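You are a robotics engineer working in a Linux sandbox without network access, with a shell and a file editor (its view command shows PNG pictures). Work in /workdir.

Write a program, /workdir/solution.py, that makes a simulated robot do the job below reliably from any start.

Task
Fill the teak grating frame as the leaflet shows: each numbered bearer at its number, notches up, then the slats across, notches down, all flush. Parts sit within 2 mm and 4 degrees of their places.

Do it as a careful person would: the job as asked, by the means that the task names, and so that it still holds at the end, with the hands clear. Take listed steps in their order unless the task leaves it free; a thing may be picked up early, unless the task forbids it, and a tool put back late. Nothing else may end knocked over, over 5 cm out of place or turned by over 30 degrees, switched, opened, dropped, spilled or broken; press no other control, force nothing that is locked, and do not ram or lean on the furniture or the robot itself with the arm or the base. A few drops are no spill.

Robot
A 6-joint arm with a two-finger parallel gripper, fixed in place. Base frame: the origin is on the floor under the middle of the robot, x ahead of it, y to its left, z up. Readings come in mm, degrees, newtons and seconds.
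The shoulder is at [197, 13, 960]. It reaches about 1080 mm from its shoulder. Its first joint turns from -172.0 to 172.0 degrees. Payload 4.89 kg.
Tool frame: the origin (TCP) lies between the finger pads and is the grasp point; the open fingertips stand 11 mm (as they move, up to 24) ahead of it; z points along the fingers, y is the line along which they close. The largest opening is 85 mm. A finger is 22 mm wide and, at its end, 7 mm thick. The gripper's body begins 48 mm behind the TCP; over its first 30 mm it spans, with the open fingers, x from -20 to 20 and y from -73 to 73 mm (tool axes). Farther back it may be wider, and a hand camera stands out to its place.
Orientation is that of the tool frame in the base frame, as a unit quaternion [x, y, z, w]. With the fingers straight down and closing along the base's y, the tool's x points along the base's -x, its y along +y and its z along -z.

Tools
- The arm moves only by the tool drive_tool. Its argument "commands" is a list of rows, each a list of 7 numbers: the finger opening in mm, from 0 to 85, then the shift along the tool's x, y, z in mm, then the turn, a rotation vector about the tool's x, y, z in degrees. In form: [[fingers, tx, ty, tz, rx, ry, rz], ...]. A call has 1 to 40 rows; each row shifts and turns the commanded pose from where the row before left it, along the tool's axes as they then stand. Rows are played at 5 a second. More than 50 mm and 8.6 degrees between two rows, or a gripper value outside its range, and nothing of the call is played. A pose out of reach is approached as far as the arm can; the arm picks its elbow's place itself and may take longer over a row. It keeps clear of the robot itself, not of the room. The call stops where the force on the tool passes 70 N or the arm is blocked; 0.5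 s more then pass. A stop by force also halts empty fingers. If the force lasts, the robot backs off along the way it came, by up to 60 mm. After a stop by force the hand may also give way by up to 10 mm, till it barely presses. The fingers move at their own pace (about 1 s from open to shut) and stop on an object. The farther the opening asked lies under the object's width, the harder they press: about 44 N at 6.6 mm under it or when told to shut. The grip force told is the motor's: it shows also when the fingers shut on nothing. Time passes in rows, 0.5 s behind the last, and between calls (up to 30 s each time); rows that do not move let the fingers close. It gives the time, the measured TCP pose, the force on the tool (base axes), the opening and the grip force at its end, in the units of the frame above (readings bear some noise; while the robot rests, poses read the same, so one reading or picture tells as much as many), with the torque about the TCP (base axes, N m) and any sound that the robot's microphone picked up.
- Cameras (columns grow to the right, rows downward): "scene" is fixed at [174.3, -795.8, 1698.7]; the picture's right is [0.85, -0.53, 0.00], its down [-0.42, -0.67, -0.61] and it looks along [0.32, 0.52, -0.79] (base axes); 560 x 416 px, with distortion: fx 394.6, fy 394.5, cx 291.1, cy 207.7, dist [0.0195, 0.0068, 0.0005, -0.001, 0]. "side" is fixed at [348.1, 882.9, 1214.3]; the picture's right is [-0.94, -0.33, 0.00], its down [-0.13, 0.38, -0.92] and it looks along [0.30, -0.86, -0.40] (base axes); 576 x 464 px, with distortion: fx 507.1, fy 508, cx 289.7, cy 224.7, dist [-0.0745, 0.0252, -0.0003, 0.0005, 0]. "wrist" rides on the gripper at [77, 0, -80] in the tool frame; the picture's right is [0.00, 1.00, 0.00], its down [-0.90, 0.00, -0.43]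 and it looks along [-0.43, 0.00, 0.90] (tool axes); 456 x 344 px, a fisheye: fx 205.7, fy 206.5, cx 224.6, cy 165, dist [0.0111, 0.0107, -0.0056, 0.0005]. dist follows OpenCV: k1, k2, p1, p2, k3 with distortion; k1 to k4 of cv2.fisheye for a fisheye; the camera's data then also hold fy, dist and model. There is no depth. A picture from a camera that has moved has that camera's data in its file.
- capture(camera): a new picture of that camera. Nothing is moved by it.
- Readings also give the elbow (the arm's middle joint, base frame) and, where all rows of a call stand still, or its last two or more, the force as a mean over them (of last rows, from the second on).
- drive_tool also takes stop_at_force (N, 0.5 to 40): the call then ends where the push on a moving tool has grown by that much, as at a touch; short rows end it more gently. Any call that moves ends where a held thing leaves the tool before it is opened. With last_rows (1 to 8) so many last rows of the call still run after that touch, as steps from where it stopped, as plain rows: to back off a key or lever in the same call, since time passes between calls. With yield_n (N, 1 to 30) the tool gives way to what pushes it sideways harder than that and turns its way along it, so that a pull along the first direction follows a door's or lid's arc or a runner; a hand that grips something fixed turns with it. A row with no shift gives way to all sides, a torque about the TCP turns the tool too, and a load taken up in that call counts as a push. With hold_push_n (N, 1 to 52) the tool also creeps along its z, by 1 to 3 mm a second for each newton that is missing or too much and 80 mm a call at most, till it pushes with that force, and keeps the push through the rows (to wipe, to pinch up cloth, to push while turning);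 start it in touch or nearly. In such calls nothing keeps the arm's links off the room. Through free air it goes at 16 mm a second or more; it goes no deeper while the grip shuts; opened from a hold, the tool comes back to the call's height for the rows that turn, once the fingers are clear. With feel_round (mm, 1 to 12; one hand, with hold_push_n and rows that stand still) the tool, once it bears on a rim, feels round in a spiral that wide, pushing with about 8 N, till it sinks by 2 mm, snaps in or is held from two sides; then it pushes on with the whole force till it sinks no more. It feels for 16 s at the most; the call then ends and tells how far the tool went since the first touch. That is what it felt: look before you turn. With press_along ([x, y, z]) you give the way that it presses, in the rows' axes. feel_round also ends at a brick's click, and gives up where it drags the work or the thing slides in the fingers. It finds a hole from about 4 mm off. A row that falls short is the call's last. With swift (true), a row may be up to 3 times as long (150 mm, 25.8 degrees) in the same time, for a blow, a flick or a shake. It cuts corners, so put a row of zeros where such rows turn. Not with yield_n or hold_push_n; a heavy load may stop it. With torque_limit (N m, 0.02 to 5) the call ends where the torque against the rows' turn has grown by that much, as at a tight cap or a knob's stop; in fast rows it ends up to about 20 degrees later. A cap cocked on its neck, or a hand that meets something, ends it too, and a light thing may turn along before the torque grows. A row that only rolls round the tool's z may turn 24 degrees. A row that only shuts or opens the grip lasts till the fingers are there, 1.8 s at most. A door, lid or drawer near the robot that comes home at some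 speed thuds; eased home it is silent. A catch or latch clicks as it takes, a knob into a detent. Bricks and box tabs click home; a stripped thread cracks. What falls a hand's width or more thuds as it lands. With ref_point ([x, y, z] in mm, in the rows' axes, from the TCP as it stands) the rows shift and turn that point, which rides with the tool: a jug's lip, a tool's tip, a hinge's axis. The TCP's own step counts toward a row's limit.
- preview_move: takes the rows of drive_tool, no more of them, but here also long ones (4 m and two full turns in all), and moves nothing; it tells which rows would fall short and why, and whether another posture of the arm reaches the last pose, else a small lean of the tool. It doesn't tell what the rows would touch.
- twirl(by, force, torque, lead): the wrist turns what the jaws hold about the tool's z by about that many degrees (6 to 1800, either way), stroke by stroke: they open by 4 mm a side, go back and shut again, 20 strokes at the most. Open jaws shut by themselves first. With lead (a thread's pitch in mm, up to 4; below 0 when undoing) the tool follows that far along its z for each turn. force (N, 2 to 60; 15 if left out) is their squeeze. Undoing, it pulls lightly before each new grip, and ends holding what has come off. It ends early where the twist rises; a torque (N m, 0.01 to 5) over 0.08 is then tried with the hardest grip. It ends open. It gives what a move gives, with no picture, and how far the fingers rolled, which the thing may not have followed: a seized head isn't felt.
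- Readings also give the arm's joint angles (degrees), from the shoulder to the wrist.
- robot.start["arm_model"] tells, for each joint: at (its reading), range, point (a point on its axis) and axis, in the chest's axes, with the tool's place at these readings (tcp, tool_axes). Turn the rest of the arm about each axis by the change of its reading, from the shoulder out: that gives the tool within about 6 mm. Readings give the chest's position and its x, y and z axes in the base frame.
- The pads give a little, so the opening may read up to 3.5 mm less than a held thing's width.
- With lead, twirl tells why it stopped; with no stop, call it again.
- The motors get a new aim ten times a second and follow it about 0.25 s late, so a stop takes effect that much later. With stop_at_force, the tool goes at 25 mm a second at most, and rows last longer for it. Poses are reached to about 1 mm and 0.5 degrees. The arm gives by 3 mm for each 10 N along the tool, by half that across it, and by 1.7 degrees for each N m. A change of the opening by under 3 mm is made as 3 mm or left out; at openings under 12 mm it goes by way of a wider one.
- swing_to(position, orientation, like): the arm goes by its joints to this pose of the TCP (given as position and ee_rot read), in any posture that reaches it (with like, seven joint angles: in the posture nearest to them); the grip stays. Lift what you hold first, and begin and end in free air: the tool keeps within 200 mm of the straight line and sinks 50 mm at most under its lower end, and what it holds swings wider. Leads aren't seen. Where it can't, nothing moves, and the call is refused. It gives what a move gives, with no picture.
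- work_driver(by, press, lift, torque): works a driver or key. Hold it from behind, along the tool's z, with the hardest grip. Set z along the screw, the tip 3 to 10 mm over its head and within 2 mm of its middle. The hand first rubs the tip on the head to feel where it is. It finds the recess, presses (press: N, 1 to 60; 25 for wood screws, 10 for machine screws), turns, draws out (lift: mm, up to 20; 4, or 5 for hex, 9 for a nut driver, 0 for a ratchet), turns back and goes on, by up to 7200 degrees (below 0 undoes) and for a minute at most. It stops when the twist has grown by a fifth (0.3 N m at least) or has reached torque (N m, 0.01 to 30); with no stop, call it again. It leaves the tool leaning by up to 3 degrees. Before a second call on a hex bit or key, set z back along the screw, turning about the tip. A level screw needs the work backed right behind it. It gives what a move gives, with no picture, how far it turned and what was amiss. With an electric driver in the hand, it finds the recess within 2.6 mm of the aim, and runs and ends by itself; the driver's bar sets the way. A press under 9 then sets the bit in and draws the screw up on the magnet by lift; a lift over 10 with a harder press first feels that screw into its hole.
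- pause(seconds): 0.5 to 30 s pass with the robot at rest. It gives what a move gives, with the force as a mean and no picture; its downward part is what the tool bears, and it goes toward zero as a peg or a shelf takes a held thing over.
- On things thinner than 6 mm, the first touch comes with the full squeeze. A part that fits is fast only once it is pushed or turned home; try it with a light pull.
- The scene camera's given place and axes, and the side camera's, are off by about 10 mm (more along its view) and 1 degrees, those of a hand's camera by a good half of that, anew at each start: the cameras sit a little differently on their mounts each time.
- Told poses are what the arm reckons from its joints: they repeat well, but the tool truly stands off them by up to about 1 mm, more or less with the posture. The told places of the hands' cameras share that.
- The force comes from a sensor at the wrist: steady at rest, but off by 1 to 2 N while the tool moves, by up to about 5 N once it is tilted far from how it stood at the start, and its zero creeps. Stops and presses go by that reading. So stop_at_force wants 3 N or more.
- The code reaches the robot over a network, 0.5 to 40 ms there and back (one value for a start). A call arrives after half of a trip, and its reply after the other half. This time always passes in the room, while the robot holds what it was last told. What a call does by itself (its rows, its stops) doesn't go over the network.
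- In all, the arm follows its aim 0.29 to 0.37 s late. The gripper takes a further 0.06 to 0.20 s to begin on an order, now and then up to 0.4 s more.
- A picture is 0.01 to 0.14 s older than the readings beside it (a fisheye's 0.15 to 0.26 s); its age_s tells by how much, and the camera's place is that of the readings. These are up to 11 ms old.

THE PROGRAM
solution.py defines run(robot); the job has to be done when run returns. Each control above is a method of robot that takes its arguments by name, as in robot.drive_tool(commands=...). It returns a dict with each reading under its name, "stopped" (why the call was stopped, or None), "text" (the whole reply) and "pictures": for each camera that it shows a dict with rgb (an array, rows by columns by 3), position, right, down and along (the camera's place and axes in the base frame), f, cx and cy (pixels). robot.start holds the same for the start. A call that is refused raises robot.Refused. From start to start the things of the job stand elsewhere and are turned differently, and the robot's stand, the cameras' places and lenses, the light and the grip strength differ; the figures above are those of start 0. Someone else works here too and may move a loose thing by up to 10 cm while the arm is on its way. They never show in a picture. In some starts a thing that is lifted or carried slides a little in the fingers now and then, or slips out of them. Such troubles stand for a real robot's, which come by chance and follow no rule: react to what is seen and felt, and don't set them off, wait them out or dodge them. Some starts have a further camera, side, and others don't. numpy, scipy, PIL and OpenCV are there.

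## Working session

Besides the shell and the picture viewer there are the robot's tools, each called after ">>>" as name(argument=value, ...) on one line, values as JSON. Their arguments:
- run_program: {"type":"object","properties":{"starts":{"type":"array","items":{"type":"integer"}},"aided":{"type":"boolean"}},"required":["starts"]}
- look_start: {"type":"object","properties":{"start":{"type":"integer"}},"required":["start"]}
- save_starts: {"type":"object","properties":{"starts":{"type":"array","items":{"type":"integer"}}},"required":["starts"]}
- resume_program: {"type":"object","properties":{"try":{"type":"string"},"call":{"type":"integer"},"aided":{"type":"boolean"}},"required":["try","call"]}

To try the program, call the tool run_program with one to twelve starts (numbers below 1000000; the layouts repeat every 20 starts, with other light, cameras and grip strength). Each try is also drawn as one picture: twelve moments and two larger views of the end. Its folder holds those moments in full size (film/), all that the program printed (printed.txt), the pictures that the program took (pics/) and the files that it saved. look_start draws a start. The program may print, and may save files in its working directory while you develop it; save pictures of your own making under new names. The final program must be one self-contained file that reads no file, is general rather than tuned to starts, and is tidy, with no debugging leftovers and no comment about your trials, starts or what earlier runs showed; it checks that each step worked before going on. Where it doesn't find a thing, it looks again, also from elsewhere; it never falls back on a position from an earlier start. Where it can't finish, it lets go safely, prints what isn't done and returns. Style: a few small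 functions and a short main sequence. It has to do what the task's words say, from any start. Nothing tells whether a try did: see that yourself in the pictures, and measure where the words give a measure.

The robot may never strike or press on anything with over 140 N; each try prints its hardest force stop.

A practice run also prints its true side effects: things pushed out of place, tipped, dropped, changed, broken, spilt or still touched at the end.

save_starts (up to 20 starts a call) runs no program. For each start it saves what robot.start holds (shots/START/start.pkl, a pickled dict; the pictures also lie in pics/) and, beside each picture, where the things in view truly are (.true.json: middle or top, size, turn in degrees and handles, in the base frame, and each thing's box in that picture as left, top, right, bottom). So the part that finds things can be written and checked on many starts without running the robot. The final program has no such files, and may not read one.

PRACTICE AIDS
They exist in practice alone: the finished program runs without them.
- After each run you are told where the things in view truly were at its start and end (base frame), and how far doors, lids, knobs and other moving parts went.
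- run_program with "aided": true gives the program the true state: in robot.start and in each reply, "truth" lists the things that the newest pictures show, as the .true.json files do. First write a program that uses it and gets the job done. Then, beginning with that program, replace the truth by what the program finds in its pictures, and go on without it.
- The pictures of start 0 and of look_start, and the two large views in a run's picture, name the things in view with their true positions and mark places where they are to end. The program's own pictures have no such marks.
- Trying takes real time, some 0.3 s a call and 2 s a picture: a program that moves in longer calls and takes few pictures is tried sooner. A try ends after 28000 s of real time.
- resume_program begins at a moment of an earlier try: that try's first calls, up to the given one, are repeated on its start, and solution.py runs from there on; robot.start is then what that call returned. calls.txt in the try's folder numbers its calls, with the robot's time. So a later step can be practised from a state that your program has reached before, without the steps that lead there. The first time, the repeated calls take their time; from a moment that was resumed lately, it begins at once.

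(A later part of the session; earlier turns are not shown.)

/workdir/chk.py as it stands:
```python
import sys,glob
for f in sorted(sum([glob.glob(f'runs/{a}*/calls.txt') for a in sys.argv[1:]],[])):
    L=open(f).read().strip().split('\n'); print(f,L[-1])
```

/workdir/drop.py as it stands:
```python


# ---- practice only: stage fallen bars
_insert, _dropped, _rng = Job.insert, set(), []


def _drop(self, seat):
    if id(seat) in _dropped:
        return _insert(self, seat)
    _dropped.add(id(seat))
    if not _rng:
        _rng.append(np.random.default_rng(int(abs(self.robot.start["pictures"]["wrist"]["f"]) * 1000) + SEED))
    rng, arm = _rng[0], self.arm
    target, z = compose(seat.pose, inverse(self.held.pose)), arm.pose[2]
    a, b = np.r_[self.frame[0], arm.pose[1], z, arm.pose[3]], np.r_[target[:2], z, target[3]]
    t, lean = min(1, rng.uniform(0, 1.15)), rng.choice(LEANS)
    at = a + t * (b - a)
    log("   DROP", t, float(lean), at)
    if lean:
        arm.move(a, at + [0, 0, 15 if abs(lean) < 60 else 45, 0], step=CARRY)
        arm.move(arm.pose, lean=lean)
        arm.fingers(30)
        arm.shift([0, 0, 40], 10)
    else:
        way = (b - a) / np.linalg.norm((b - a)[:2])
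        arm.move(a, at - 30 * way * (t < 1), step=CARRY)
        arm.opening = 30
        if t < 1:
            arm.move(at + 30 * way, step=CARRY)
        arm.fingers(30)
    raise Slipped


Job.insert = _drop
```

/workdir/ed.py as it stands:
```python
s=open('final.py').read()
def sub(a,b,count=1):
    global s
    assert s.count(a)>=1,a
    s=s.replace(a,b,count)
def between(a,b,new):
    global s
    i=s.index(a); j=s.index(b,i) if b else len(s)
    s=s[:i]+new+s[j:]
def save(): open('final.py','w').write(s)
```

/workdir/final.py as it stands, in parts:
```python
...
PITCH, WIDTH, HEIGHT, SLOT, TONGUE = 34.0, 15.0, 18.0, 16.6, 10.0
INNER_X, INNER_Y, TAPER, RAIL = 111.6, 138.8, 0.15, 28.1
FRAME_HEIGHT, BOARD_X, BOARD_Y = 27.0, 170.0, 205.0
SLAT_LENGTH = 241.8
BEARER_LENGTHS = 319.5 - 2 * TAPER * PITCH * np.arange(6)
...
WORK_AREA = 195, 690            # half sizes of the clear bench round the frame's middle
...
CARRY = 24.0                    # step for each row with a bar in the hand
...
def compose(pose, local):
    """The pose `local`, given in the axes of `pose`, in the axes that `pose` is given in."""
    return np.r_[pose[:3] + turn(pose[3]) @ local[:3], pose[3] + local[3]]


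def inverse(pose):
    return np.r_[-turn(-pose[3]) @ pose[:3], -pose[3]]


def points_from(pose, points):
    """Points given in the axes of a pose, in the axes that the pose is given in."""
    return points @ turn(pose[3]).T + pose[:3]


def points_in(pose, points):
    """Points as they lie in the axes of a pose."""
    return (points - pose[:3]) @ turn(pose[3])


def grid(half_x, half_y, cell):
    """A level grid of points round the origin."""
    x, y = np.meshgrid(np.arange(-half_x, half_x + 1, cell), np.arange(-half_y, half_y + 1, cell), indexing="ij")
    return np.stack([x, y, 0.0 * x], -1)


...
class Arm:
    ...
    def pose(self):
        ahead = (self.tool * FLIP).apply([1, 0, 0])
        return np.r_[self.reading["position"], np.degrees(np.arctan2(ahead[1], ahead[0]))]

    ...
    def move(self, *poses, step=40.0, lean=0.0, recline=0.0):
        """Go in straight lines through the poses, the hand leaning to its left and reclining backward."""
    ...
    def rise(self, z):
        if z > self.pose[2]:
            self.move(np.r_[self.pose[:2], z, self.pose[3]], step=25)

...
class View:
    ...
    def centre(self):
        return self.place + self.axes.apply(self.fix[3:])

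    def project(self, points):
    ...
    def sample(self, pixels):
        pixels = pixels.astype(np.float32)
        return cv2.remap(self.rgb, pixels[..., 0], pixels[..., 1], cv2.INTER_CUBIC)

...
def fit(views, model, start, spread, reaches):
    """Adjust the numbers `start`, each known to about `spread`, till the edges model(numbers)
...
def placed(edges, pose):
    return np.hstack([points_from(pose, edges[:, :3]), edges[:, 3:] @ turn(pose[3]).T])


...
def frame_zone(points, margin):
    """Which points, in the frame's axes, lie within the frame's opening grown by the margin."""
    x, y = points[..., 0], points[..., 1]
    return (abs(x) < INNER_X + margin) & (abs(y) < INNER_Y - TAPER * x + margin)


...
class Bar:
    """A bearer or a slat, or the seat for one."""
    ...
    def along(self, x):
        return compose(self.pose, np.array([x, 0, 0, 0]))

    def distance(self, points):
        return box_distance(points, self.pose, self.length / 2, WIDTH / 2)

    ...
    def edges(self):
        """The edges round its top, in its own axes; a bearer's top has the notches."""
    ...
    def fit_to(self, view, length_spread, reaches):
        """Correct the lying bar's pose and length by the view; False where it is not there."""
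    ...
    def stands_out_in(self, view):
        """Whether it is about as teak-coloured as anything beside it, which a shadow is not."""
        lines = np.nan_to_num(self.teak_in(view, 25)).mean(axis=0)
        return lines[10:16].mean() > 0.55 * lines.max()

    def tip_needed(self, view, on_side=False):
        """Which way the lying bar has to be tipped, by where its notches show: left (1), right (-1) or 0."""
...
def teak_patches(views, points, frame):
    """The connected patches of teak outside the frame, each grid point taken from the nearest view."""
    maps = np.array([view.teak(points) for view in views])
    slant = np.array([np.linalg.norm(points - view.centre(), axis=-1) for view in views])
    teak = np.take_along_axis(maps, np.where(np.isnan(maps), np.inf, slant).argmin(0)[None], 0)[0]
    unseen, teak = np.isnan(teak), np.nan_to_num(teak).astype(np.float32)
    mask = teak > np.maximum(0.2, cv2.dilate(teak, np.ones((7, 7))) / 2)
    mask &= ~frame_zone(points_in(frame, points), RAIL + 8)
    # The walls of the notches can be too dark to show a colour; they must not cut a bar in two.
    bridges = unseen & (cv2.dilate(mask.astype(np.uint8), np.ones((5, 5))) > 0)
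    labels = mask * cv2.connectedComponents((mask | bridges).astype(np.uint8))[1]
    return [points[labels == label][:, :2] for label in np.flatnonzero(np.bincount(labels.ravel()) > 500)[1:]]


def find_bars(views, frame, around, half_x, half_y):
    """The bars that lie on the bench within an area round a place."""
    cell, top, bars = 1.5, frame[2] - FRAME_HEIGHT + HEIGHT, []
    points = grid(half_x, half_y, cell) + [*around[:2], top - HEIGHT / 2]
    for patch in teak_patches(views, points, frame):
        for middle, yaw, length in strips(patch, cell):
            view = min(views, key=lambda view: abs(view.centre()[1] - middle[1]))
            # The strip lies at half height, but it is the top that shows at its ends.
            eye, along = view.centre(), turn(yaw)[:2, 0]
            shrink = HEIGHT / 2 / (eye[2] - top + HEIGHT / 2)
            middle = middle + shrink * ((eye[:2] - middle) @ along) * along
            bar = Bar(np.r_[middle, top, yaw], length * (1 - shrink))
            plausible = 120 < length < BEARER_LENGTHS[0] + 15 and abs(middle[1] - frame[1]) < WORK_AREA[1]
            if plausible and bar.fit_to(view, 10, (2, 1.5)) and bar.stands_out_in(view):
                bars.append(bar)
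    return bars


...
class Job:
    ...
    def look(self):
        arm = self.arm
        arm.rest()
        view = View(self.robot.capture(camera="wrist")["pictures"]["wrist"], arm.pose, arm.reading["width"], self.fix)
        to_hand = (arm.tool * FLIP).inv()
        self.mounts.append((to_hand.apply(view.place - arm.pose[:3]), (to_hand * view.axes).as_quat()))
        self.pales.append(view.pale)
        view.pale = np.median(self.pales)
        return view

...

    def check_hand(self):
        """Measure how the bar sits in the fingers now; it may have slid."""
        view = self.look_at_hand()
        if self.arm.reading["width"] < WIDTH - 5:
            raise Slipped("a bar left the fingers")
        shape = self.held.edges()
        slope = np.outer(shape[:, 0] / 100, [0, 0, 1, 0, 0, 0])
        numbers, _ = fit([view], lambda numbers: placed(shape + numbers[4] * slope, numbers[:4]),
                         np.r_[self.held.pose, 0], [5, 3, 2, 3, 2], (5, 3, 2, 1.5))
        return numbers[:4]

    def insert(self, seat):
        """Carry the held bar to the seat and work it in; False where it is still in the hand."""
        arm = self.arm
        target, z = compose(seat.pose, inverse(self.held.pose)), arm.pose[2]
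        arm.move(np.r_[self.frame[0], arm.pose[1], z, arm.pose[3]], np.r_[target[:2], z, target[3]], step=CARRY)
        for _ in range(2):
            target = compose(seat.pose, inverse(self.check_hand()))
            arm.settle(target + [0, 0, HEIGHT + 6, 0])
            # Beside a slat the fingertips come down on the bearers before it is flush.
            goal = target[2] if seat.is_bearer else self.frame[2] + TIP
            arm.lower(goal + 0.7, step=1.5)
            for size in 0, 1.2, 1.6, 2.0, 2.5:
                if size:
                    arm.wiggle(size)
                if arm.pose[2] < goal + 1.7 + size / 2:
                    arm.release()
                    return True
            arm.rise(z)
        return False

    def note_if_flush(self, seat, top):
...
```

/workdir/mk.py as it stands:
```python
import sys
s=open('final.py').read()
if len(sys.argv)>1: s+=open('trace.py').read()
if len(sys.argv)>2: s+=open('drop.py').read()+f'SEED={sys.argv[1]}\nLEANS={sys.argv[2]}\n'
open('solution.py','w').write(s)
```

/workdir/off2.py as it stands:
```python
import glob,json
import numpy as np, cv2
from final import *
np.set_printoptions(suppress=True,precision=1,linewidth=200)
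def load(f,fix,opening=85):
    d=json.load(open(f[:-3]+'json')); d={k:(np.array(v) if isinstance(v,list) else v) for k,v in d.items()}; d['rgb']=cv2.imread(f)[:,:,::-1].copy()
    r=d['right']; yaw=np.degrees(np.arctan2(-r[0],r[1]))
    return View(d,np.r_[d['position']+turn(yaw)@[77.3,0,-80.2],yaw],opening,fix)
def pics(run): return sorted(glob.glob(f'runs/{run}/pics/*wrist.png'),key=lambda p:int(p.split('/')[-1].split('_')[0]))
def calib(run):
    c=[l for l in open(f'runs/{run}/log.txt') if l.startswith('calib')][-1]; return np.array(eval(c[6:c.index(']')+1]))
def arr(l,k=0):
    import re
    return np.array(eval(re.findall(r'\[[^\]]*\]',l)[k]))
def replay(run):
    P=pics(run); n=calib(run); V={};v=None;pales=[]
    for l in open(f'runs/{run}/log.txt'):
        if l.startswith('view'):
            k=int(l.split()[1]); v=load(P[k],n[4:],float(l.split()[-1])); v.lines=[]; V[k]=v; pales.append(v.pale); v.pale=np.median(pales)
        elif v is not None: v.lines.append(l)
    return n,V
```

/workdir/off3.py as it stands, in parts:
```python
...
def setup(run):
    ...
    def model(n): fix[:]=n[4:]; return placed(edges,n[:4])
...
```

View /tmp/d.png

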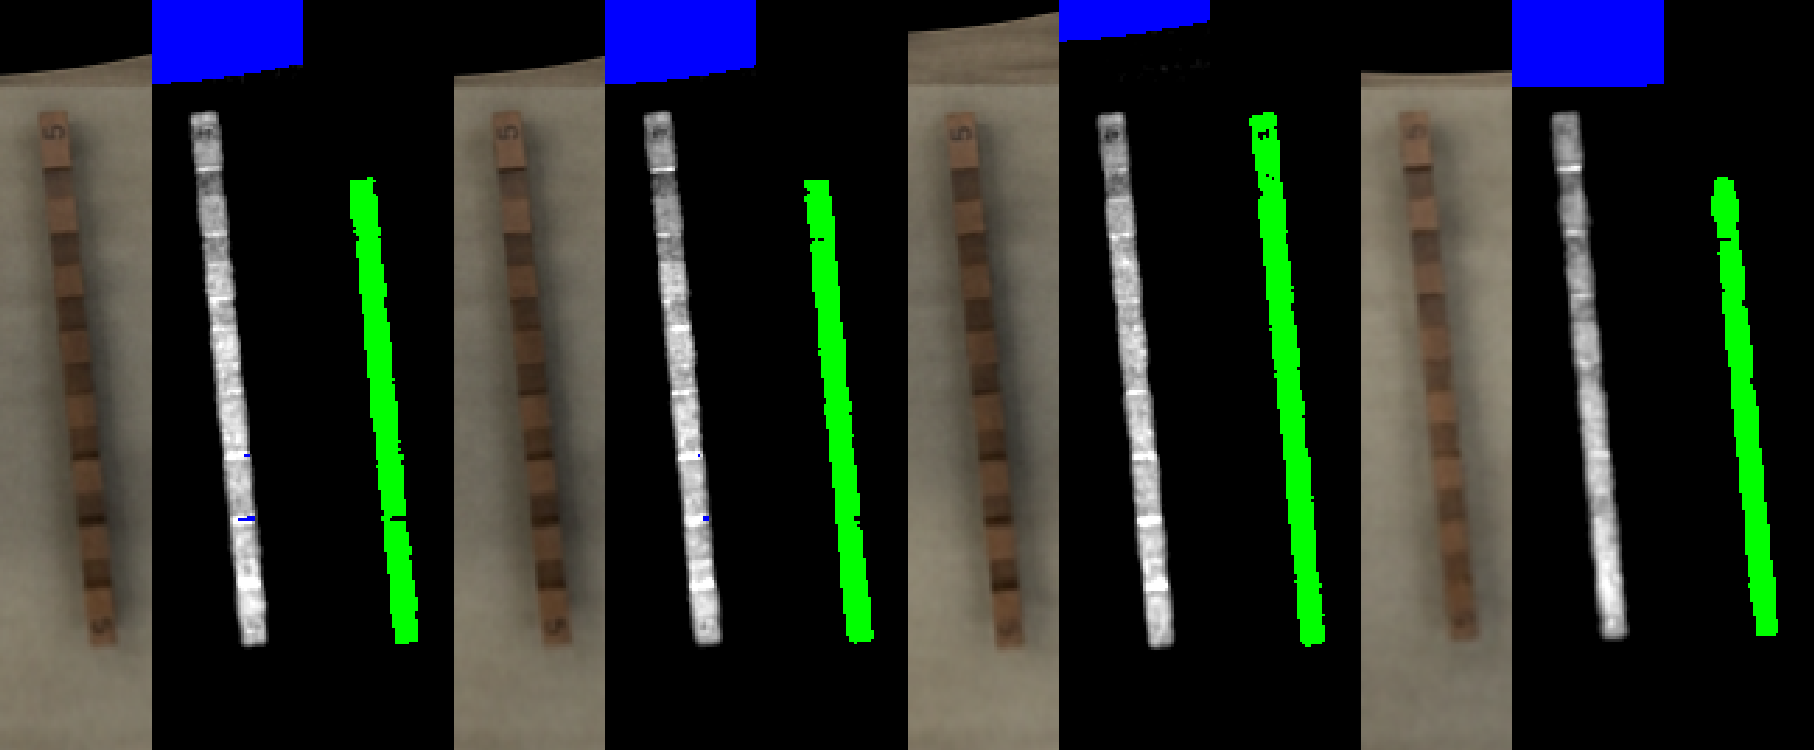

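```bash
cd /workdir && cat > /tmp/cmp.py <<'E'
import sys,pickle,os; sys.path.insert(0,'/workdir')
from off3 import *
import final
def variant(kind):
    def teak_patches(views, points, frame):
        maps = np.array([view.teak(points) for view in views])
        slant = np.array([np.linalg.norm(points - view.centre(), axis=-1) for view in views])
        teak = np.take_along_axis(maps, np.where(np.isnan(maps), np.inf, slant).argmin(0)[None], 0)[0]
        unseen, teak = np.isnan(teak), np.nan_to_num(teak).astype(np.float32)
        ref=cv2.medianBlur(teak,5) if 'm' in kind else teak
        mask = teak > np.maximum(0.2, cv2.dilate(ref, np.ones((7, 7))) / 2)
        mask &= ~frame_zone(points_in(frame, points), RAIL + 8)
        near=cv2.dilate(mask.astype(np.uint8), np.ones((5, 5))) > 0
        bridges = near if 'a' in kind else near&(unseen|(teak>0.2)) if 'b' in kind else unseen & near
        labels = mask * cv2.connectedComponents((mask | bridges).astype(np.uint8))[1]
        return [points[labels == label][:, :2] for label in np.flatnonzero(np.bincount(labels.ravel()) > 500)[1:]]
    return teak_patches
L=np.r_[BEARER_LENGTHS,SLAT_LENGTH]
kinds=['o','m','b','mb','a']
for d in sorted(glob.glob(f'runs/{sys.argv[1]}_*')):
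    frame,V=setup(d[5:]); out={}
    for k in kinds:
        final.teak_patches=variant(k)
        bars=find_bars(V[10:16],frame,frame,480,800)
        sv=(len(bars),sum(any(abs(b.length-l)<4.5 for b in bars) for l in BEARER_LENGTHS),sum(abs(b.length-SLAT_LENGTH)<7 and not b.tip_needed(min(V[10:16],key=lambda v:abs(v.centre()[1]-b.pose[1]))) for b in bars))
        good=[];bad=[];err=[]
        for i,v in enumerate(V[16:-1]):
            h=v.place[2]-847
            if 150<h<175 and abs(V[i+15].place[2]-847-240)>8:
                bs=[b for b in find_bars([v],frame,v.hand,270,270) if b.distance(v.hand[:3])<5 and not b.tip_needed(v)]
                e=min([abs(b.length-L).min() for b in bs],default=99)
                (good if e<4.5 else bad).append(v.name)
                if e<4.5: err.append(e)
        out[k]=(tuple(map(int,sv)),len(good),' '.join(bad),round(float(max(err)),1))
    same=all(out[k][:3]==out['o'][:3] for k in kinds)
    print(d[5:],(out['o'],[out[k][3] for k in kinds]) if same else out,flush=True)
E
export OMP_NUM_THREADS=1 OPENBLAS_NUM_THREADS=1
python3 /tmp/cmp.py 030 > /tmp/c30.txt 2>&1 & python3 /tmp/cmp.py 031 > /tmp/c31.txt 2>&1; wait; cat /tmp/c30.txt /tmp/c31.txt
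```

```text
030_start1029 (((13, 6, 7), 14, '422', 2.4), [2.4, 2.4, 2.4, 2.4, 2.4])
030_start120 (((13, 6, 7), 14, '', 3.2), [3.2, 3.2, 3.2, 3.2, 3.2])
030_start221 (((13, 6, 7), 12, '390', 1.7), [1.7, 1.7, 1.7, 1.7, 1.7])
030_start322 {'o': ((15, 6, 7), 14, '', 2.1), 'm': ((14, 6, 7), 14, '', 2.1), 'b': ((14, 6, 7), 14, '', 2.1), 'mb': ((14, 6, 7), 14, '', 2.1), 'a': ((14, 6, 7), 14, '', 2.1)}
030_start423 {'o': ((13, 5, 7), 25, '206 271', 1.6), 'm': ((13, 6, 7), 27, '', 1.6), 'b': ((13, 6, 7), 27, '', 1.6), 'mb': ((13, 6, 7), 27, '', 1.6), 'a': ((13, 6, 7), 27, '', 1.6)}
030_start524 (((18, 6, 7), 14, '', 3.9), [3.9, 3.9, 3.9, 3.9, 3.9])
030_start625 {'o': ((13, 6, 7), 13, '', 2.2), 'm': ((18, 6, 7), 13, '', 2.3), 'b': ((13, 6, 7), 13, '', 2.2), 'mb': ((18, 6, 7), 13, '', 2.3), 'a': ((13, 6, 7), 13, '', 2.2)}
030_start726 (((13, 6, 7), 13, '', 2.7), [2.7, 2.8, 2.7, 2.8, 2.7])
030_start827 (((15, 6, 7), 13, '', 1.4), [1.4, 1.4, 1.4, 1.4, 1.4])
030_start928 {'o': ((14, 6, 7), 15, '', 0.8), 'm': ((15, 6, 7), 15, '', 0.8), 'b': ((14, 6, 7), 15, '', 0.8), 'mb': ((15, 6, 7), 15, '', 0.8), 'a': ((14, 6, 7), 15, '', 0.8)}
031_start1039 {'o': ((18, 6, 7), 15, '', 3.5), 'm': ((16, 6, 7), 15, '', 3.5), 'b': ((18, 6, 6), 15, '', 3.5), 'mb': ((16, 6, 6), 15, '', 3.5), 'a': ((18, 6, 6), 15, '', 3.5)}
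031_start130 {'o': ((13, 6, 7), 13, '', 1.2), 'm': ((20, 6, 7), 13, '', 1.2), 'b': ((13, 6, 7), 13, '', 1.2), 'mb': ((20, 6, 7), 13, '', 1.2), 'a': ((13, 6, 7), 13, '', 1.2)}
031_start231 (((19, 6, 7), 16, '', 1.6), [1.6, 1.6, 1.6, 1.6, 1.6])
031_start332 (((13, 6, 7), 15, '', 1.6), [1.6, 1.6, 1.6, 1.6, 1.6])
031_start433 {'o': ((20, 6, 7), 15, '', 2.1), 'm': ((20, 6, 7), 15, '', 2.1), 'b': ((20, 6, 6), 15, '', 2.1), 'mb': ((20, 6, 6), 15, '', 2.1), 'a': ((20, 6, 6), 15, '', 2.1)}
031_start534 (((13, 4, 7), 13, '118 395', 0.7), [0.7, 0.7, 0.7, 0.7, 0.7])
031_start635 (((17, 6, 7), 15, '', 3.5), [3.5, 3.5, 3.5, 3.5, 3.5])
031_start736 (((14, 6, 7), 13, '094 118', 1.3), [1.3, 1.3, 1.3, 1.3, 1.3])
031_start837 (((13, 6, 7), 13, '', 2.2), [2.2, 2.2, 2.2, 2.2, 2.2])
031_start938 (((19, 5, 7), 16, '', 1.5), [1.5, 1.5, 1.5, 1.5, 1.5])
```

```bash
cd /workdir && cat > /tmp/hand.py <<'E'
import sys; sys.path.insert(0,'/workdir')
from off3 import *
for d in sorted(glob.glob(f'runs/{sys.argv[1]}_*')):
    frame,V=setup(d[5:])
    calls=[l.split() for l in open(d+'/calls.txt') if l[0].isdigit()]
    caps=[i for i,c in enumerate(calls) if c[3]=='capture']
    res=[]
    for i,v in enumerate(V[:-1]):
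        loc=compose(inverse(frame),v.hand)
        if i>16 and loc[2]<70 and abs(loc[1])<110 and abs(loc[0])<80:
            t=np.diff([float(c[1]) for c in calls[caps[i]:caps[i+1]]])
            wig=int(((t>5.5)&(t<5.95)).sum())
            if abs(loc[3])>20: res.append(f'b{wig}'); continue
            v.opening=14
            y=round(loc[1]/34)*34
            bar=Bar(compose(frame,np.array([0,y,loc[2]-18.5,0])),SLAT_LENGTH); shape=bar.edges()
            slope=np.outer(shape[:,0]/100,[0,0,1,0,0,0])
            n,s=fit([v],lambda n:placed(shape+n[4]*slope,n[:4]),np.r_[bar.pose,0],[5,3,2,3,2],(5,3,2,1.5))
            e=compose(inverse(bar.pose),n[:4])
            res.append(f'{e[0]:+.1f}/{wig}')
    print(d[5:],' '.join(res),flush=True)
E
export OMP_NUM_THREADS=1 OPENBLAS_NUM_THREADS=1
python3 /tmp/hand.py 030 > /tmp/h30.txt 2>&1 & python3 /tmp/hand.py 031 > /tmp/h31.txt 2>&1; wait; cat /tmp/h30.txt /tmp/h31.txt
```

```text
030_start1029 b0 b1 b1 b0 -1.1/0 -0.8/0 +1.6/0 +0.3/0 +0.3/1 +0.7/1 +0.7/1
030_start120 b2 b1 b3 b1 +0.1/0 -0.4/0 +0.3/0 -0.3/0 +1.9/0 -0.7/0 +1.3/1
030_start221 b1 b1 b1 b0 +0.6/0 +0.1/1 -0.5/1 +0.1/0 +3.6/1 +2.0/0 -0.0/0
030_start322 b1 b0 b0 b0 -0.4/0 -1.3/1 +1.0/0 -0.4/0 -0.0/0 +1.4/1 +0.2/0
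030_start423 b0 b1 b1 b1 +1.0/0 -0.1/0 +0.8/1 +1.2/0 +0.1/0 +0.1/0 +0.4/0
030_start524 b0 b1 b1 b1 +0.6/1 -0.3/0 +1.9/0 -0.2/0 +0.7/1 +0.6/1 +1.3/0
030_start625 b1 b0 b0 b1 +0.5/1 +0.9/0 -0.8/0 +0.7/1 -0.2/0 -0.0/0 +0.9/1
030_start726 b1 b1 b1 b1 +0.2/0 +0.2/0 +1.4/0 +0.1/0 +1.6/0 +0.9/1 +0.5/0
030_start827 b1 b1 b1 b1 +0.0/1 -0.3/1 -0.1/0 +0.3/1 +0.4/0 +0.3/0 -2.6/0
030_start928 b0 b1 b0 b1 +0.9/1 +1.4/0 +0.9/1 +0.2/0 -2.3/4 -2.1/4 -1.7/3 +0.5/0 +0.5/0 +0.4/0
031_start1039 b1 b0 b1 b2 -3.0/0 +1.5/0 +0.9/0 +0.6/0 +1.8/1 +1.1/0 -0.5/1
031_start130 b2 b3 b1 b2 +1.0/0 +0.1/0 +1.0/0 +0.5/0 -0.5/0 -0.9/0 +1.0/0
031_start231 b0 b0 b1 b1 -0.5/1 +0.4/1 +0.2/0 -1.1/0 -0.4/0 +0.4/1 +1.0/0
031_start332 b1 b0 b1 b0 +0.3/0 +1.1/1 -1.5/1 +0.3/1 -1.3/1 +1.0/0 -0.1/0
031_start433 b1 b0 b1 b0 +1.0/0 +0.4/0 +0.9/0 +0.2/0 -0.1/0 +0.7/0 +0.2/0
031_start534 b0 b1 b0 b0 -0.2/0 +0.1/0 +0.6/0 +0.6/1 -0.0/0 +0.2/0 +2.1/0
031_start635 b0 b2 b0 b2 +0.0/1 +0.8/0 +1.1/0 -0.0/1 +1.1/1 +1.0/0 -0.3/1
031_start736 b0 b0 b0 b0 -1.0/1 +0.4/1 +0.4/0 +1.4/0 -0.1/2 -1.3/0 -0.3/0
031_start837 b0 b0 b0 b1 +0.4/1 -0.4/0 -1.1/0 -0.5/1 +2.3/1 -1.3/0 -0.8/0
031_start938 b2 b1 b1 b2 +0.1/0 +2.1/0 -0.3/0 +0.4/0 +0.7/0 +0.5/0 -0.7/0
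```

```bash
cd /workdir && cat > /tmp/dbg2.py <<'E'
import sys; sys.path.insert(0,'/workdir')
from off3 import *
frame,V=setup('030_start928'); ims=[]
for i,v in enumerate(V[:-1]):
    loc=compose(inverse(frame),v.hand)
    if i>16 and loc[2]<70 and abs(loc[1])<110 and abs(loc[0])<80 and abs(loc[3])<20 and 300<int(v.name)<500:
        v.opening=14; y=round(loc[1]/34)*34
        bar=Bar(compose(frame,np.array([0,y,loc[2]-18.5,0])),SLAT_LENGTH); shape=bar.edges()
        slope=np.outer(shape[:,0]/100,[0,0,1,0,0,0]); model=lambda n:placed(shape+n[4]*slope,n[:4])
        n,s=fit([v],model,np.r_[bar.pose,0],[5,3,2,3,2],(5,3,2,1.5))
        c=v.project(bar.along(-121)[:3]).round().astype(int)
        crop=v.lens['rgb'][max(c[1]-30,0):c[1]+40,c[0]-30:c[0]+30,::-1].astype(float)*1.7
        im=cv2.resize(np.clip(crop,0,255).astype(np.uint8),None,fx=5,fy=5,interpolation=cv2.INTER_CUBIC)
        for p in v.project(model(n)[:,:3]):
            q=((p-[c[0]-30,max(c[1]-30,0)]+0.5)*5).round().astype(int); cv2.circle(im,tuple(map(int,q)),1,(0,255,0),-1)
        cv2.putText(im,v.name,(5,20),0,0.6,(0,0,255),2); ims.append(im); print(v.name,compose(inverse(bar.pose),n[:4]),n[4].round(1),round(s,2))
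cv2.imwrite('/tmp/d.png',np.hstack(ims))
for r in ('031_start433','031_start938','031_start231','030_start524','031_start534'):
    frame,V=setup(r); bars=find_bars(V[10:16],frame,frame,480,800)
    print(r,[(compose(inverse(frame),b.pose)[[0,1,3]].round().astype(int).tolist(),round(b.length)) for b in bars if abs(b.pose[0]-frame[0])>130 or b.length<230])
E
python3 /tmp/dbg2.py
```

```text
324 [ 0.2  0.2 -1.2 -0.1] -0.8 0.94
352 [-2.3  0.4 -0.3 -0.1] -0.3 0.88
419 [-2.1  0.4 -0.3 -0. ] -0.1 0.89
429 [-1.7  0.6 -0.6  0. ] -0.2 0.87
494 [ 0.5 -0.5 -1.4 -0. ] -1.0 0.92
031_start433 [([355, -70, 26], 169), ([364, -86, 24], 172), ([360, -104, 23], 161), ([360, -123, 25], 169), ([367, -155, 16], 155), ([372, -135, 14], 168), ([365, -207, 8], 162)]
031_start938 [([346, -72, 24], 174), ([351, -90, 26], 162), ([353, -107, 24], 158), ([355, -127, 25], 165), ([361, -141, 25], 160), ([373, -154, 18], 168)]
031_start231 [([153, -230, -5], 244), ([391, -48, 12], 157), ([384, -60, 13], 170), ([386, -81, 15], 161), ([386, -99, 14], 159), ([384, -117, 12], 161), ([386, -135, 11], 170)]
030_start524 [([390, -92, 14], 158), ([394, -126, 15], 154), ([397, -142, 17], 147), ([400, -159, 15], 140), ([399, -176, 13], 144)]
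031_start534 [([187, -504, -1], 246)]
```

View /tmp/d.png

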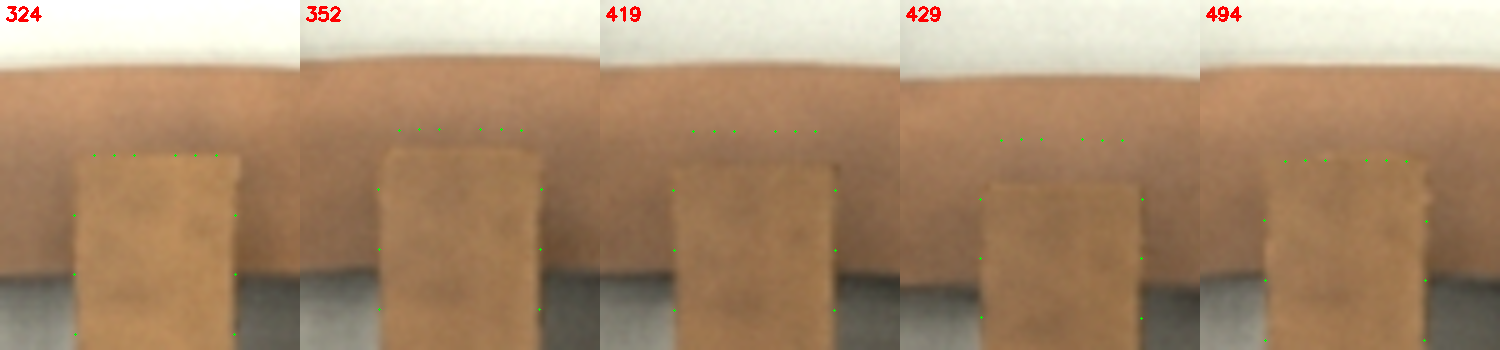

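```bash
cd /workdir && cat > /tmp/collect.py <<'E'
import sys,pickle; sys.path.insert(0,'/workdir')
from off3 import *
for d in sorted(glob.glob(f'runs/{sys.argv[1]}_*')):
    frame,V=setup(d[5:])
    calls=[l.split() for l in open(d+'/calls.txt') if l[0].isdigit()]
    caps=[i for i,c in enumerate(calls) if c[3]=='capture']; H=[]
    for i,v in enumerate(V[:-1]):
        loc=compose(inverse(frame),v.hand)
        if i>16 and loc[2]<70 and abs(loc[1])<110 and abs(loc[0])<80 and abs(loc[3])<20:
            t=np.diff([float(c[1]) for c in calls[caps[i]:caps[i+1]]]); v.opening=14
            bar=Bar(compose(frame,np.array([0,round(loc[1]/34)*34,loc[2]-18.5,0])),SLAT_LENGTH)
            H.append((d[5:],v,bar,int(((t>5.5)&(t<5.95)).sum()),loc))
    pickle.dump(H,open(f'/tmp/H_{d[5:]}.pkl','wb'))
    bars=find_bars(V[10:16],frame,frame,480,800)
    g=[(round(b.pose[0]-frame[0]),round(b.length)) for b in bars if b.length<230 or b.pose[0]-frame[0]>150]
    print(d[5:],sorted(g)[:3],[round(h[4][0]) for h in H],flush=True)
E
export OMP_NUM_THREADS=1 OPENBLAS_NUM_THREADS=1
python3 /tmp/collect.py 030 > /tmp/h30.txt 2>&1 & python3 /tmp/collect.py 031 > /tmp/h31.txt 2>&1; wait; cat /tmp/h30.txt /tmp/h31.txt
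cat > /tmp/prof.py <<'E'
import sys,pickle; sys.path.insert(0,'/workdir')
from off3 import *
allc=[]
for f in sorted(glob.glob('/tmp/H_*.pkl')):
    for run,v,bar,wig,loc in pickle.load(open(f,'rb')):
        pts=points_from(bar.pose,grid(8,5,0.5)+[-SLAT_LENGTH/2,0,0])
        p=v.sample(v.project(pts)).mean(1); c=np.linalg.norm(np.diff(p,axis=0),axis=1)
        allc.append(c[8:-8].max())
        if '928' in run and 300<int(v.name)<500: print(v.name,c.round().astype(int))
print(np.percentile(allc,[0,2,5,10,25,50,75]))
E
python3 /tmp/prof.py
```

```text
030_start1029 [] [-27, -26, -25, -26, -26, -26, -26]
030_start120 [] [-27, -27, -27, -28, -25, -27, -26]
030_start221 [] [-26, -26, -27, -27, -28, -26, -60]
030_start322 [(54, 183), (380, 135)] [-26, -26, -26, -26, -26, -25, -25]
030_start423 [] [-26, -27, -26, -26, -25, -26, -25]
030_start524 [(391, 158), (394, 154), (397, 147)] [-25, -26, -26, -26, -26, -26, -25]
030_start625 [(169, 309)] [-27, -26, -27, -28, -27, -27, -26]
030_start726 [] [-26, -26, -25, -26, -25, -25, -24]
030_start827 [(362, 117), (364, 162)] [-26, -27, -28, -26, -26, -27, -26]
030_start928 [(272, 149)] [-26, -26, -27, -27, -28, -27, -24, -27, -27, -27]
031_start1039 [(381, 168), (390, 170), (392, 167)] [-29, -26, -27, -27, -26, -27, -28]
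031_start130 [] [-25, -26, -26, -26, -27, -28, -27]
031_start231 [(153, 244), (384, 161), (384, 170)] [-28, -27, -28, -28, -28, -27, -25]
031_start332 [] [-26, -25, -28, -26, -27, -26, -27]
031_start433 [(355, 169), (359, 161), (359, 169)] [-25, -25, -25, -26, -26, -25, -27]
031_start534 [(185, 246)] [-26, -27, -26, -25, -24, -26, -25]
031_start635 [(387, 171), (387, 178), (395, 167)] [-27, -27, -26, -27, -27, -27, -28]
031_start736 [(358, 132)] [-27, -25, -26, -25, -25, -28, -26]
031_start837 [] [-25, -26, -28, -26, -24, -28, -27]
031_start938 [(346, 174), (351, 162), (353, 158)] [-26, -25, -27, -27, -27, -26, -27]
324 [4 1 2 3 2 1 2 3 3 3 2 3 3 2 2 3 7 3 1 1 1 1 0 0 0 0 0 0 0 0 0 0 0]
352 [1 1 1 1 2 2 2 3 3 2 3 3 2 2 3 3 2 1 1 0 0 0 0 0 0 0 0 0 0 0 0 0 0]
419 [3 1 1 1 1 1 1 1 1 2 2 3 3 3 3 2 2 2 2 2 0 0 0 0 0 0 0 0 0 0 0 0 0]
429 [21  5  1  0  1  1  1  1  1  2  2  2  1  2  2  2  2  2  2  2  2  2  2  2  0  0  0  0  0  0  0  1  0]
494 [2 1 1 1 1 1 2 3 2 2 3 2 2 2 2 2 1 2 1 1 0 0 0 0 0 0 0 0 0 0 0 0 0]
[ 2.2  3.1  4.5  6.2 12.7 20.1 28.6]
```

```bash
cd /workdir && cp final.py final_v030.py && python3 - <<'E'
from ed import *
sub("mask = teak > np.maximum(0.2, cv2.dilate(teak, np.ones((7, 7))) / 2)",
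    "mask = teak > np.maximum(0.2, cv2.dilate(cv2.medianBlur(teak, 5), np.ones((7, 7))) / 2)")
sub("""            plausible = 120 < length < BEARER_LENGTHS[0] + 15 and abs(middle[1] - frame[1]) < WORK_AREA[1]
            if plausible and bar.fit_to(view, 10, (2, 1.5)) and bar.stands_out_in(view):
""","""            # A short strip may be a partly hidden bar, but beyond the work area it is the leaflet's print.
            ahead, aside = abs(middle - frame[:2])
            shortest = 120 if ahead < WORK_AREA[0] else SLAT_LENGTH - 15
            plausible = shortest < length < BEARER_LENGTHS[0] + 15 and aside < WORK_AREA[1]
            if plausible and bar.fit_to(view, 10, (2, 1.5)) and bar.stands_out_in(view):
""")
sub("""    def check_hand(self):
""",'''    def hover_pose(self, seat):
        """Where to measure the held bar over its seat. A slat's end hardly shows against the teak
        rail, so it is brought into line with the gap between the rail and the first bearer."""
        pose = compose(seat.pose, inverse(self.held.pose))
        pose[2] = self.arm.pose[2]
        if seat.is_bearer:
            return pose
        eye, end = points_from(pose, np.array([self.mounts[-1][0], self.held.along(-seat.length / 2)[:3]]))
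        behind = points_in(self.frame, eye + (end - eye) * (self.frame[2] - eye[2]) / (end[2] - eye[2]))
        return compose(pose, np.array([GAP_X - behind[0], 0, 0, 0]))

    def check_hand(self):
''')
sub("""        arm = self.arm
        target, z = compose(seat.pose, inverse(self.held.pose)), arm.pose[2]
        arm.move(np.r_[self.frame[0], arm.pose[1], z, arm.pose[3]], np.r_[target[:2], z, target[3]], step=CARRY)
""","""        arm, hover = self.arm, self.hover_pose(seat)
        arm.move(np.r_[self.frame[0], arm.pose[1:]], hover, step=CARRY)
""")
sub("""            arm.rise(z)
        return False
""","""            arm.rise(hover[2])
            arm.move(hover, step=CARRY)
        return False
""")
sub("INNER_X, INNER_Y, TAPER, RAIL = 111.6, 138.8, 0.15, 28.1\n","INNER_X, INNER_Y, TAPER, RAIL, GAP_X = 111.6, 138.8, 0.15, 28.1, -100.0\n")
save()
E
diff final_v030.py final.py; awk 'length>120' final.py; cat trace.py | head -70; cat st.py
```

```text
18c18
< INNER_X, INNER_Y, TAPER, RAIL = 111.6, 138.8, 0.15, 28.1
---
> INNER_X, INNER_Y, TAPER, RAIL, GAP_X = 111.6, 138.8, 0.15, 28.1, -100.0
487c487
<     mask = teak > np.maximum(0.2, cv2.dilate(teak, np.ones((7, 7))) / 2)
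---
>     mask = teak > np.maximum(0.2, cv2.dilate(cv2.medianBlur(teak, 5), np.ones((7, 7))) / 2)
507c507,510
<             plausible = 120 < length < BEARER_LENGTHS[0] + 15 and abs(middle[1] - frame[1]) < WORK_AREA[1]
---
>             # A short strip may be a partly hidden bar, but beyond the work area it is the leaflet's print.
>             ahead, aside = abs(middle - frame[:2])
>             shortest = 120 if ahead < WORK_AREA[0] else SLAT_LENGTH - 15
>             plausible = shortest < length < BEARER_LENGTHS[0] + 15 and aside < WORK_AREA[1]
753a757,767
>     def hover_pose(self, seat):
>         """Where to measure the held bar over its seat. A slat's end hardly shows against the teak
>         rail, so it is brought into line with the gap between the rail and the first bearer."""
>         pose = compose(seat.pose, inverse(self.held.pose))
>         pose[2] = self.arm.pose[2]
>         if seat.is_bearer:
>             return pose
>         eye, end = points_from(pose, np.array([self.mounts[-1][0], self.held.along(-seat.length / 2)[:3]]))
>         behind = points_in(self.frame, eye + (end - eye) * (self.frame[2] - eye[2]) / (end[2] - eye[2]))
>         return compose(pose, np.array([GAP_X - behind[0], 0, 0, 0]))
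> 
767,769c781,782
<         arm = self.arm
<         target, z = compose(seat.pose, inverse(self.held.pose)), arm.pose[2]
<         arm.move(np.r_[self.frame[0], arm.pose[1], z, arm.pose[3]], np.r_[target[:2], z, target[3]], step=CARRY)
---
>         arm, hover = self.arm, self.hover_pose(seat)
>         arm.move(np.r_[self.frame[0], arm.pose[1:]], hover, step=CARRY)
782c795,796
<             arm.rise(z)
---
>             arm.rise(hover[2])
>             arm.move(hover, step=CARRY)


# ---- practice only: tracing
def _fmt(x):
    if isinstance(x, Bar): return np.round(np.r_[x.pose, x.length], 1).tolist()
    if isinstance(x, (np.ndarray, float)): return np.round(x, 2).tolist()
    if isinstance(x, (list, tuple)): return [_fmt(y) for y in x if not isinstance(y, View)]
    return x


def log(*a):
    with open("log.txt", "a") as f:
        print(*[_fmt(x) for x in a if not isinstance(x, View)], file=f)


def _wrap(cls, name, after):
    old = getattr(cls, name)

    def new(self, *a, **k):
        try:
            r = old(self, *a, **k)
        except Trouble as e:
            log("   !", name, repr(e)[:60]); raise
        after(self, r, *a, **k)
        return r
    setattr(cls, name, new)


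_wrap(Job, "look", lambda s, r: log("view", len(s.mounts), s.arm.pose, s.arm.reading["width"]))
_wrap(Job, "measure_frame", lambda s, r: log("calib", np.r_[s.frame, s.fix]))
_wrap(Job, "survey", lambda s, r, *a: [log("loose", b.pose, b.length) for b in s.loose])
_wrap(Job, "inspect", lambda s, r, g: log("   inspect", g.pose, g.length, "->", r, len(s.loose)))
_wrap(Job, "plan_grip", lambda s, r, b: log("   plan", b, r))
_wrap(Job, "take", lambda s, r, b, g: log("   take", b, r, s.arm.reading["width"]))
_wrap(Job, "set_down", lambda s, r, tip=0: log("   set down", s.arm.pose, tip))
_wrap(Job, "check_hand", lambda s, r: log("   hand", r, r - s.held.pose))
_wrap(Job, "insert", lambda s, r, seat: log("   insert", r, s.arm.pose))
_wrap(Job, "track", lambda s, r, L: log("   track", r[0]))
_wrap(Job, "grab", lambda s, r, b, d: log("   grab", b, d, r))
_wrap(Job, "note_if_flush", lambda s, r, seat, top: log("   press", top and top - s.frame[2], r))
_wrap(Job, "retrieve", lambda s, r, L: log("RETRIEVE", r, s.arm.reading["time_s"]))
_wrap(Job, "seat_bar", lambda s, r, seat: log("SEAT", r, s.arm.reading["time_s"]))
_wrap(Arm, "touch", lambda s, r, a, l: log("   touch", a, r))
_wrap(Arm, "grip", lambda s, r: log("   grip", r, s.pose, s.reading["force"]))
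_wrap(Arm, "wiggle", lambda s, r, size: log("   wiggle", size, s.pose[2]))
_wrap(Bar, "tip_needed", lambda s, r, v, on_side=None: on_side is None or log("   tip", on_side, r))
_fill = Job.fill


def _named(self, seat):
    log("bearer" if seat.is_bearer else "slat", len(self.filled) + 1, self.arm.reading["time_s"])
    _fill(self, seat)


Job.fill = _named
_wrap(Job, "pry", lambda s, r, seat: log("   pry", seat))
_wrap(Arm, "pull", lambda s, r: log("   pull", r))
import sys,glob
for f in sorted(sum([glob.glob(f'runs/{a}*/log.txt') for a in sys.argv[1:]],[])):
    out=[]
    for l in open(f):
        w=l.split()
        if l.startswith(('bearer','slat')): out.append(' '+l[0]+w[1]+':')
        elif w[0]=='loose' and not l.startswith('loose') : pass
        elif w[0]=='wiggle': out.append('w')
        elif w[0]=='insert': out.append('in' if w[1]=='True' else 'NOIN')
        elif w[0]=='take' and 'False' in l: out.append('NOTAKE')
        elif w[0]=='inspect' and 'None' in l: out.append('?')
        elif w[0]=='set': out.append('down' if w[-1]=='0' else 'tip')
        elif w[0]=='grab': out.append('g' if w[-1]=='True' else 'NOGRAB')
        elif w[0]=='pull' and w[1]=='False': out.append('FAST')
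        elif w[0]=='pry': out.append('PRY')
        elif w[0]=='DROP': out.append('D')
        elif w[0]=='!' and w[1] in ('take','insert','grab','set_down','pry'): out.append('!'+w[1])
        elif w[0]=='press' and w[-1]=='False': out.append('(%s)'%w[1])
        elif w[0] in('RETRIEVE','SEAT'): out.append('|')
    print(f.split('/')[1],''.join(out))
```

```bash
cd /workdir && python3 mk.py t && python3 -c "import solution"
```

```text
(no output)
```

>>> run_program(starts=[928,423,221])

```text
start 928: the program ran to its end; ended at 596 s after 369 calls; force stops 0; side effects: none; picture: runs/032_start928/film.png
truly, at the start (base frame, mm): grating bearer middle [635.0, 279.0, 749.0], turned -4.0 degrees; grating bearer middle [626.0, 437.0, 749.0], turned 16.0 degrees; grating bearer middle [611.0, 187.0, 749.0], turned 0.0 degrees; grating bearer middle [652.0, 319.0, 749.0], turned 0.0 degrees; grating bearer middle [630.0, 230.0, 749.0], turned 4.0 degrees; grating bearer middle [652.0, 362.0, 749.0], turned 0.0 degrees; grating slat middle [623.0, -275.0, 749.0], turned 6.0 degrees; grating slat middle [658.0, -330.0, 749.0], turned 0.0 degrees; grating slat middle [635.0, -378.0, 749.0], turned 0.0 degrees; grating slat middle [699.0, -414.0, 749.0], turned 0.0 degrees; grating slat middle [647.0, -455.0, 749.0], turned 0.0 degrees; grating slat middle [650.0, -490.0, 749.0], turned 0.0 degrees; grating slat middle [621.0, -610.0, 749.0], turned -19.0 degrees; leaflet middle [931.0, -70.0, 873.0], turned -86.0 degrees
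truly, at the end (base frame, mm): grating bearer middle [567.0, -50.0, 758.0], turned 90.0 degrees; grating bearer middle [601.0, -50.0, 758.0], turned 90.0 degrees; grating bearer middle [635.0, -50.0, 758.0], turned 90.0 degrees; grating bearer middle [669.0, -50.0, 758.0], turned 90.0 degrees; grating bearer middle [703.0, -50.0, 758.0], turned 90.0 degrees; grating bearer middle [737.0, -50.0, 758.0], turned 90.0 degrees; grating slat middle [652.0, 52.0, 758.0], turned 0.0 degrees; grating slat middle [652.0, 18.0, 758.0], turned 0.0 degrees; grating slat middle [652.0, -16.0, 758.0], turned 0.0 degrees; grating slat middle [652.0, -50.0, 758.0], turned 0.0 degrees; grating slat middle [652.0, -84.0, 758.0], turned 0.0 degrees; grating slat middle [652.0, -118.0, 758.0], turned 0.0 degrees; grating slat middle [652.0, -152.0, 758.0], turned 0.0 degrees; leaflet middle [931.0, -70.0, 873.0], turned -86.0 degrees

start 423: the program ran to its end; ended at 767 s after 467 calls; force stops 0; side effects: none; picture: runs/032_start423/film.png
truly, at the start (base frame, mm): grating bearer middle [639.0, 382.0, 749.0], turned -1.0 degrees; grating bearer middle [696.0, 531.0, 749.0], turned 7.0 degrees; grating bearer middle [609.0, 266.0, 749.0], turned 0.0 degrees; grating bearer middle [655.0, 422.0, 749.0], turned -2.0 degrees; grating bearer middle [599.0, 318.0, 749.0], turned 6.0 degrees; grating bearer middle [658.0, 481.0, 749.0], turned 0.0 degrees; grating slat middle [600.0, -171.0, 749.0], turned 4.0 degrees; grating slat middle [645.0, -228.0, 749.0], turned -1.0 degrees; grating slat middle [661.0, -272.0, 749.0], turned 4.0 degrees; grating slat middle [642.0, -310.0, 749.0], turned 0.0 degrees; grating slat middle [655.0, -346.0, 749.0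], turned -1.0 degrees; grating slat middle [659.0, -380.0, 749.0], turned 0.0 degrees; grating slat middle [700.0, -462.0, 749.0], turned 160.0 degrees
truly, at the end (base frame, mm): grating bearer middle [567.0, 50.0, 758.0], turned 90.0 degrees; grating bearer middle [601.0, 50.0, 758.0], turned 90.0 degrees; grating bearer middle [635.0, 50.0, 758.0], turned 90.0 degrees; grating bearer middle [669.0, 50.0, 758.0], turned 90.0 degrees; grating bearer middle [703.0, 50.0, 758.0], turned 90.0 degrees; grating bearer middle [737.0, 50.0, 758.0], turned 90.0 degrees; grating slat middle [652.0, 152.0, 758.0], turned 0.0 degrees; grating slat middle [652.0, 118.0, 758.0], turned 0.0 degrees; grating slat middle [652.0, 84.0, 758.0], turned 0.0 degrees; grating slat middle [652.0, 50.0, 758.0], turned 0.0 degrees; grating slat middle [652.0, 15.0, 758.0], turned 0.0 degrees; grating slat middle [652.0, -18.0, 758.0], turned 0.0 degrees; grating slat middle [652.0, -52.0, 758.0], turned -180.0 degrees; leaflet middle [944.0, 134.0, 873.0], turned -85.0 degrees

start 221: the program ran to its end; ended at 600 s after 389 calls; force stops 0; side effects: none; picture: runs/032_start221/film.png
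truly, at the start (base frame, mm): grating bearer middle [737.0, 225.0, 749.0], turned 4.0 degrees; grating bearer middle [760.0, 394.0, 749.0], turned -2.0 degrees; grating bearer middle [773.0, 123.0, 749.0], turned 1.0 degrees; grating bearer middle [747.0, 271.0, 749.0], turned -1.0 degrees; grating bearer middle [719.0, 169.0, 749.0], turned -3.0 degrees; grating bearer middle [892.0, 327.0, 749.0], turned -9.0 degrees; grating slat middle [685.0, -339.0, 749.0], turned -1.0 degrees; grating slat middle [769.0, -378.0, 749.0], turned 0.0 degrees; grating slat middle [762.0, -413.0, 749.0], turned 1.0 degrees; grating slat middle [795.0, -457.0, 749.0], turned 3.0 degrees; grating slat middle [758.0, -500.0, 749.0], turned 0.0 degrees; grating slat middle [750.0, -537.0, 749.0], turned 1.0 degrees; grating slat middle [798.0, -620.0, 749.0], turned -14.0 degrees
truly, at the end (base frame, mm): grating bearer middle [667.0, -100.0, 758.0], turned 90.0 degrees; grating bearer middle [701.0, -100.0, 758.0], turned 90.0 degrees; grating bearer middle [735.0, -100.0, 758.0], turned 90.0 degrees; grating bearer middle [769.0, -100.0, 758.0], turned 90.0 degrees; grating bearer middle [803.0, -100.0, 758.0], turned 90.0 degrees; grating bearer middle [837.0, -100.0, 758.0], turned 90.0 degrees; grating slat middle [752.0, 2.0, 758.0], turned 0.0 degrees; grating slat middle [752.0, -32.0, 758.0], turned 0.0 degrees; grating slat middle [752.0, -66.0, 758.0], turned 0.0 degrees; grating slat middle [752.0, -100.0, 758.0], turned 0.0 degrees; grating slat middle [752.0, -134.0, 758.0], turned 0.0 degrees; grating slat middle [752.0, -168.0, 758.0], turned 0.0 degrees; grating slat middle [752.0, -202.0, 758.0], turned 0.0 degrees; leaflet middle [1121.0, -137.0, 873.0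], turned -96.0 degrees
```

```bash
cd /workdir && python3 mk.py && python3 st.py 032 && for s in 928 423 221; do grep "^   hand" runs/032_start$s/log.txt | tail -7 | sed 's/.*\] //' | tr '\n' ' '; echo; done
cat > /tmp/dbg3.py <<'E'
import sys; sys.path.insert(0,'/workdir')
from off2 import *
rows=[]
for run in ('032_start928','032_start423','032_start221'):
    n,V=replay(run); ims=[]
    for k,v in V.items():
        for l in v.lines:
            if l.startswith('   hand') and abs(compose(inverse(n[:4]),v.hand)[3])<20:
                bar=Bar(compose(v.hand,arr(l)),SLAT_LENGTH)
                c=v.project(bar.along(-121)[:3]).round().astype(int)
                crop=v.lens['rgb'][max(c[1]-30,0):max(c[1]-30,0)+60,c[0]-28:c[0]+28,::-1].astype(float)*1.4
                im=cv2.resize(np.clip(crop,0,255).astype(np.uint8),None,fx=4,fy=4,interpolation=cv2.INTER_CUBIC)
                for p in v.project(placed(bar.edges(),bar.pose)[:,:3]):
                    q=((p-[c[0]-28,max(c[1]-30,0)]+0.5)*4).round().astype(int); cv2.circle(im,tuple(map(int,q)),1,(0,255,0),-1)
                ims.append(im)
    rows.append(np.hstack(ims[-7:]))
cv2.imwrite('/tmp/d.png',np.vstack(rows))
E
python3 /tmp/dbg3.py
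```

```text
032_start221  b1:in| b2:win| b3:win| b4:in| b5:win| b6:wwin| s7:in| s8:in| s9:in| s10:NOTAKE||in| s11:in| s12:in| s13:in|
032_start423  b1:win| b2:!insertgdown|gtip||NOTAKE||win| b3:win| b4:win| b5:win| b6:win| s7:in| s8:in| s9:in| s10:in| s11:in| s12:in| s13:win|
032_start928  b1:win| b2:in| b3:win| b4:win| b5:wwin| b6:win| s7:win| s8:in| s9:in| s10:in| s11:in| s12:in| s13:in|
[0.6, 0.22, -1.37, -0.0] [-0.02, 0.15, -1.71, -0.06] [0.3, 0.22, -1.33, 0.05] [-0.4, 0.23, -1.36, 0.09] [0.2, 0.16, -1.49, -0.05] [0.38, 0.24, -1.44, 0.09] [0.33, 0.23, -1.51, 0.06] 
[-0.01, 0.03, -0.39, -0.18] [0.53, 0.07, -0.31, -0.05] [-0.75, 0.0, -0.17, -0.27] [-0.56, -0.0, -0.53, -0.2] [-0.18, -0.0, -0.3, -0.2] [-0.71, 0.01, -0.36, -0.29] [0.27, 0.02, -0.37, -0.27] 
[0.66, 0.56, -0.24, 0.0] [0.28, 0.51, -0.08, -0.26] [0.25, 0.57, 0.18, -0.08] [-0.04, 0.45, -0.2, -0.25] [0.41, 0.59, 0.15, -0.04] [-0.18, 0.54, 0.09, -0.12] [0.0, 0.46, 0.06, -0.18] 
```

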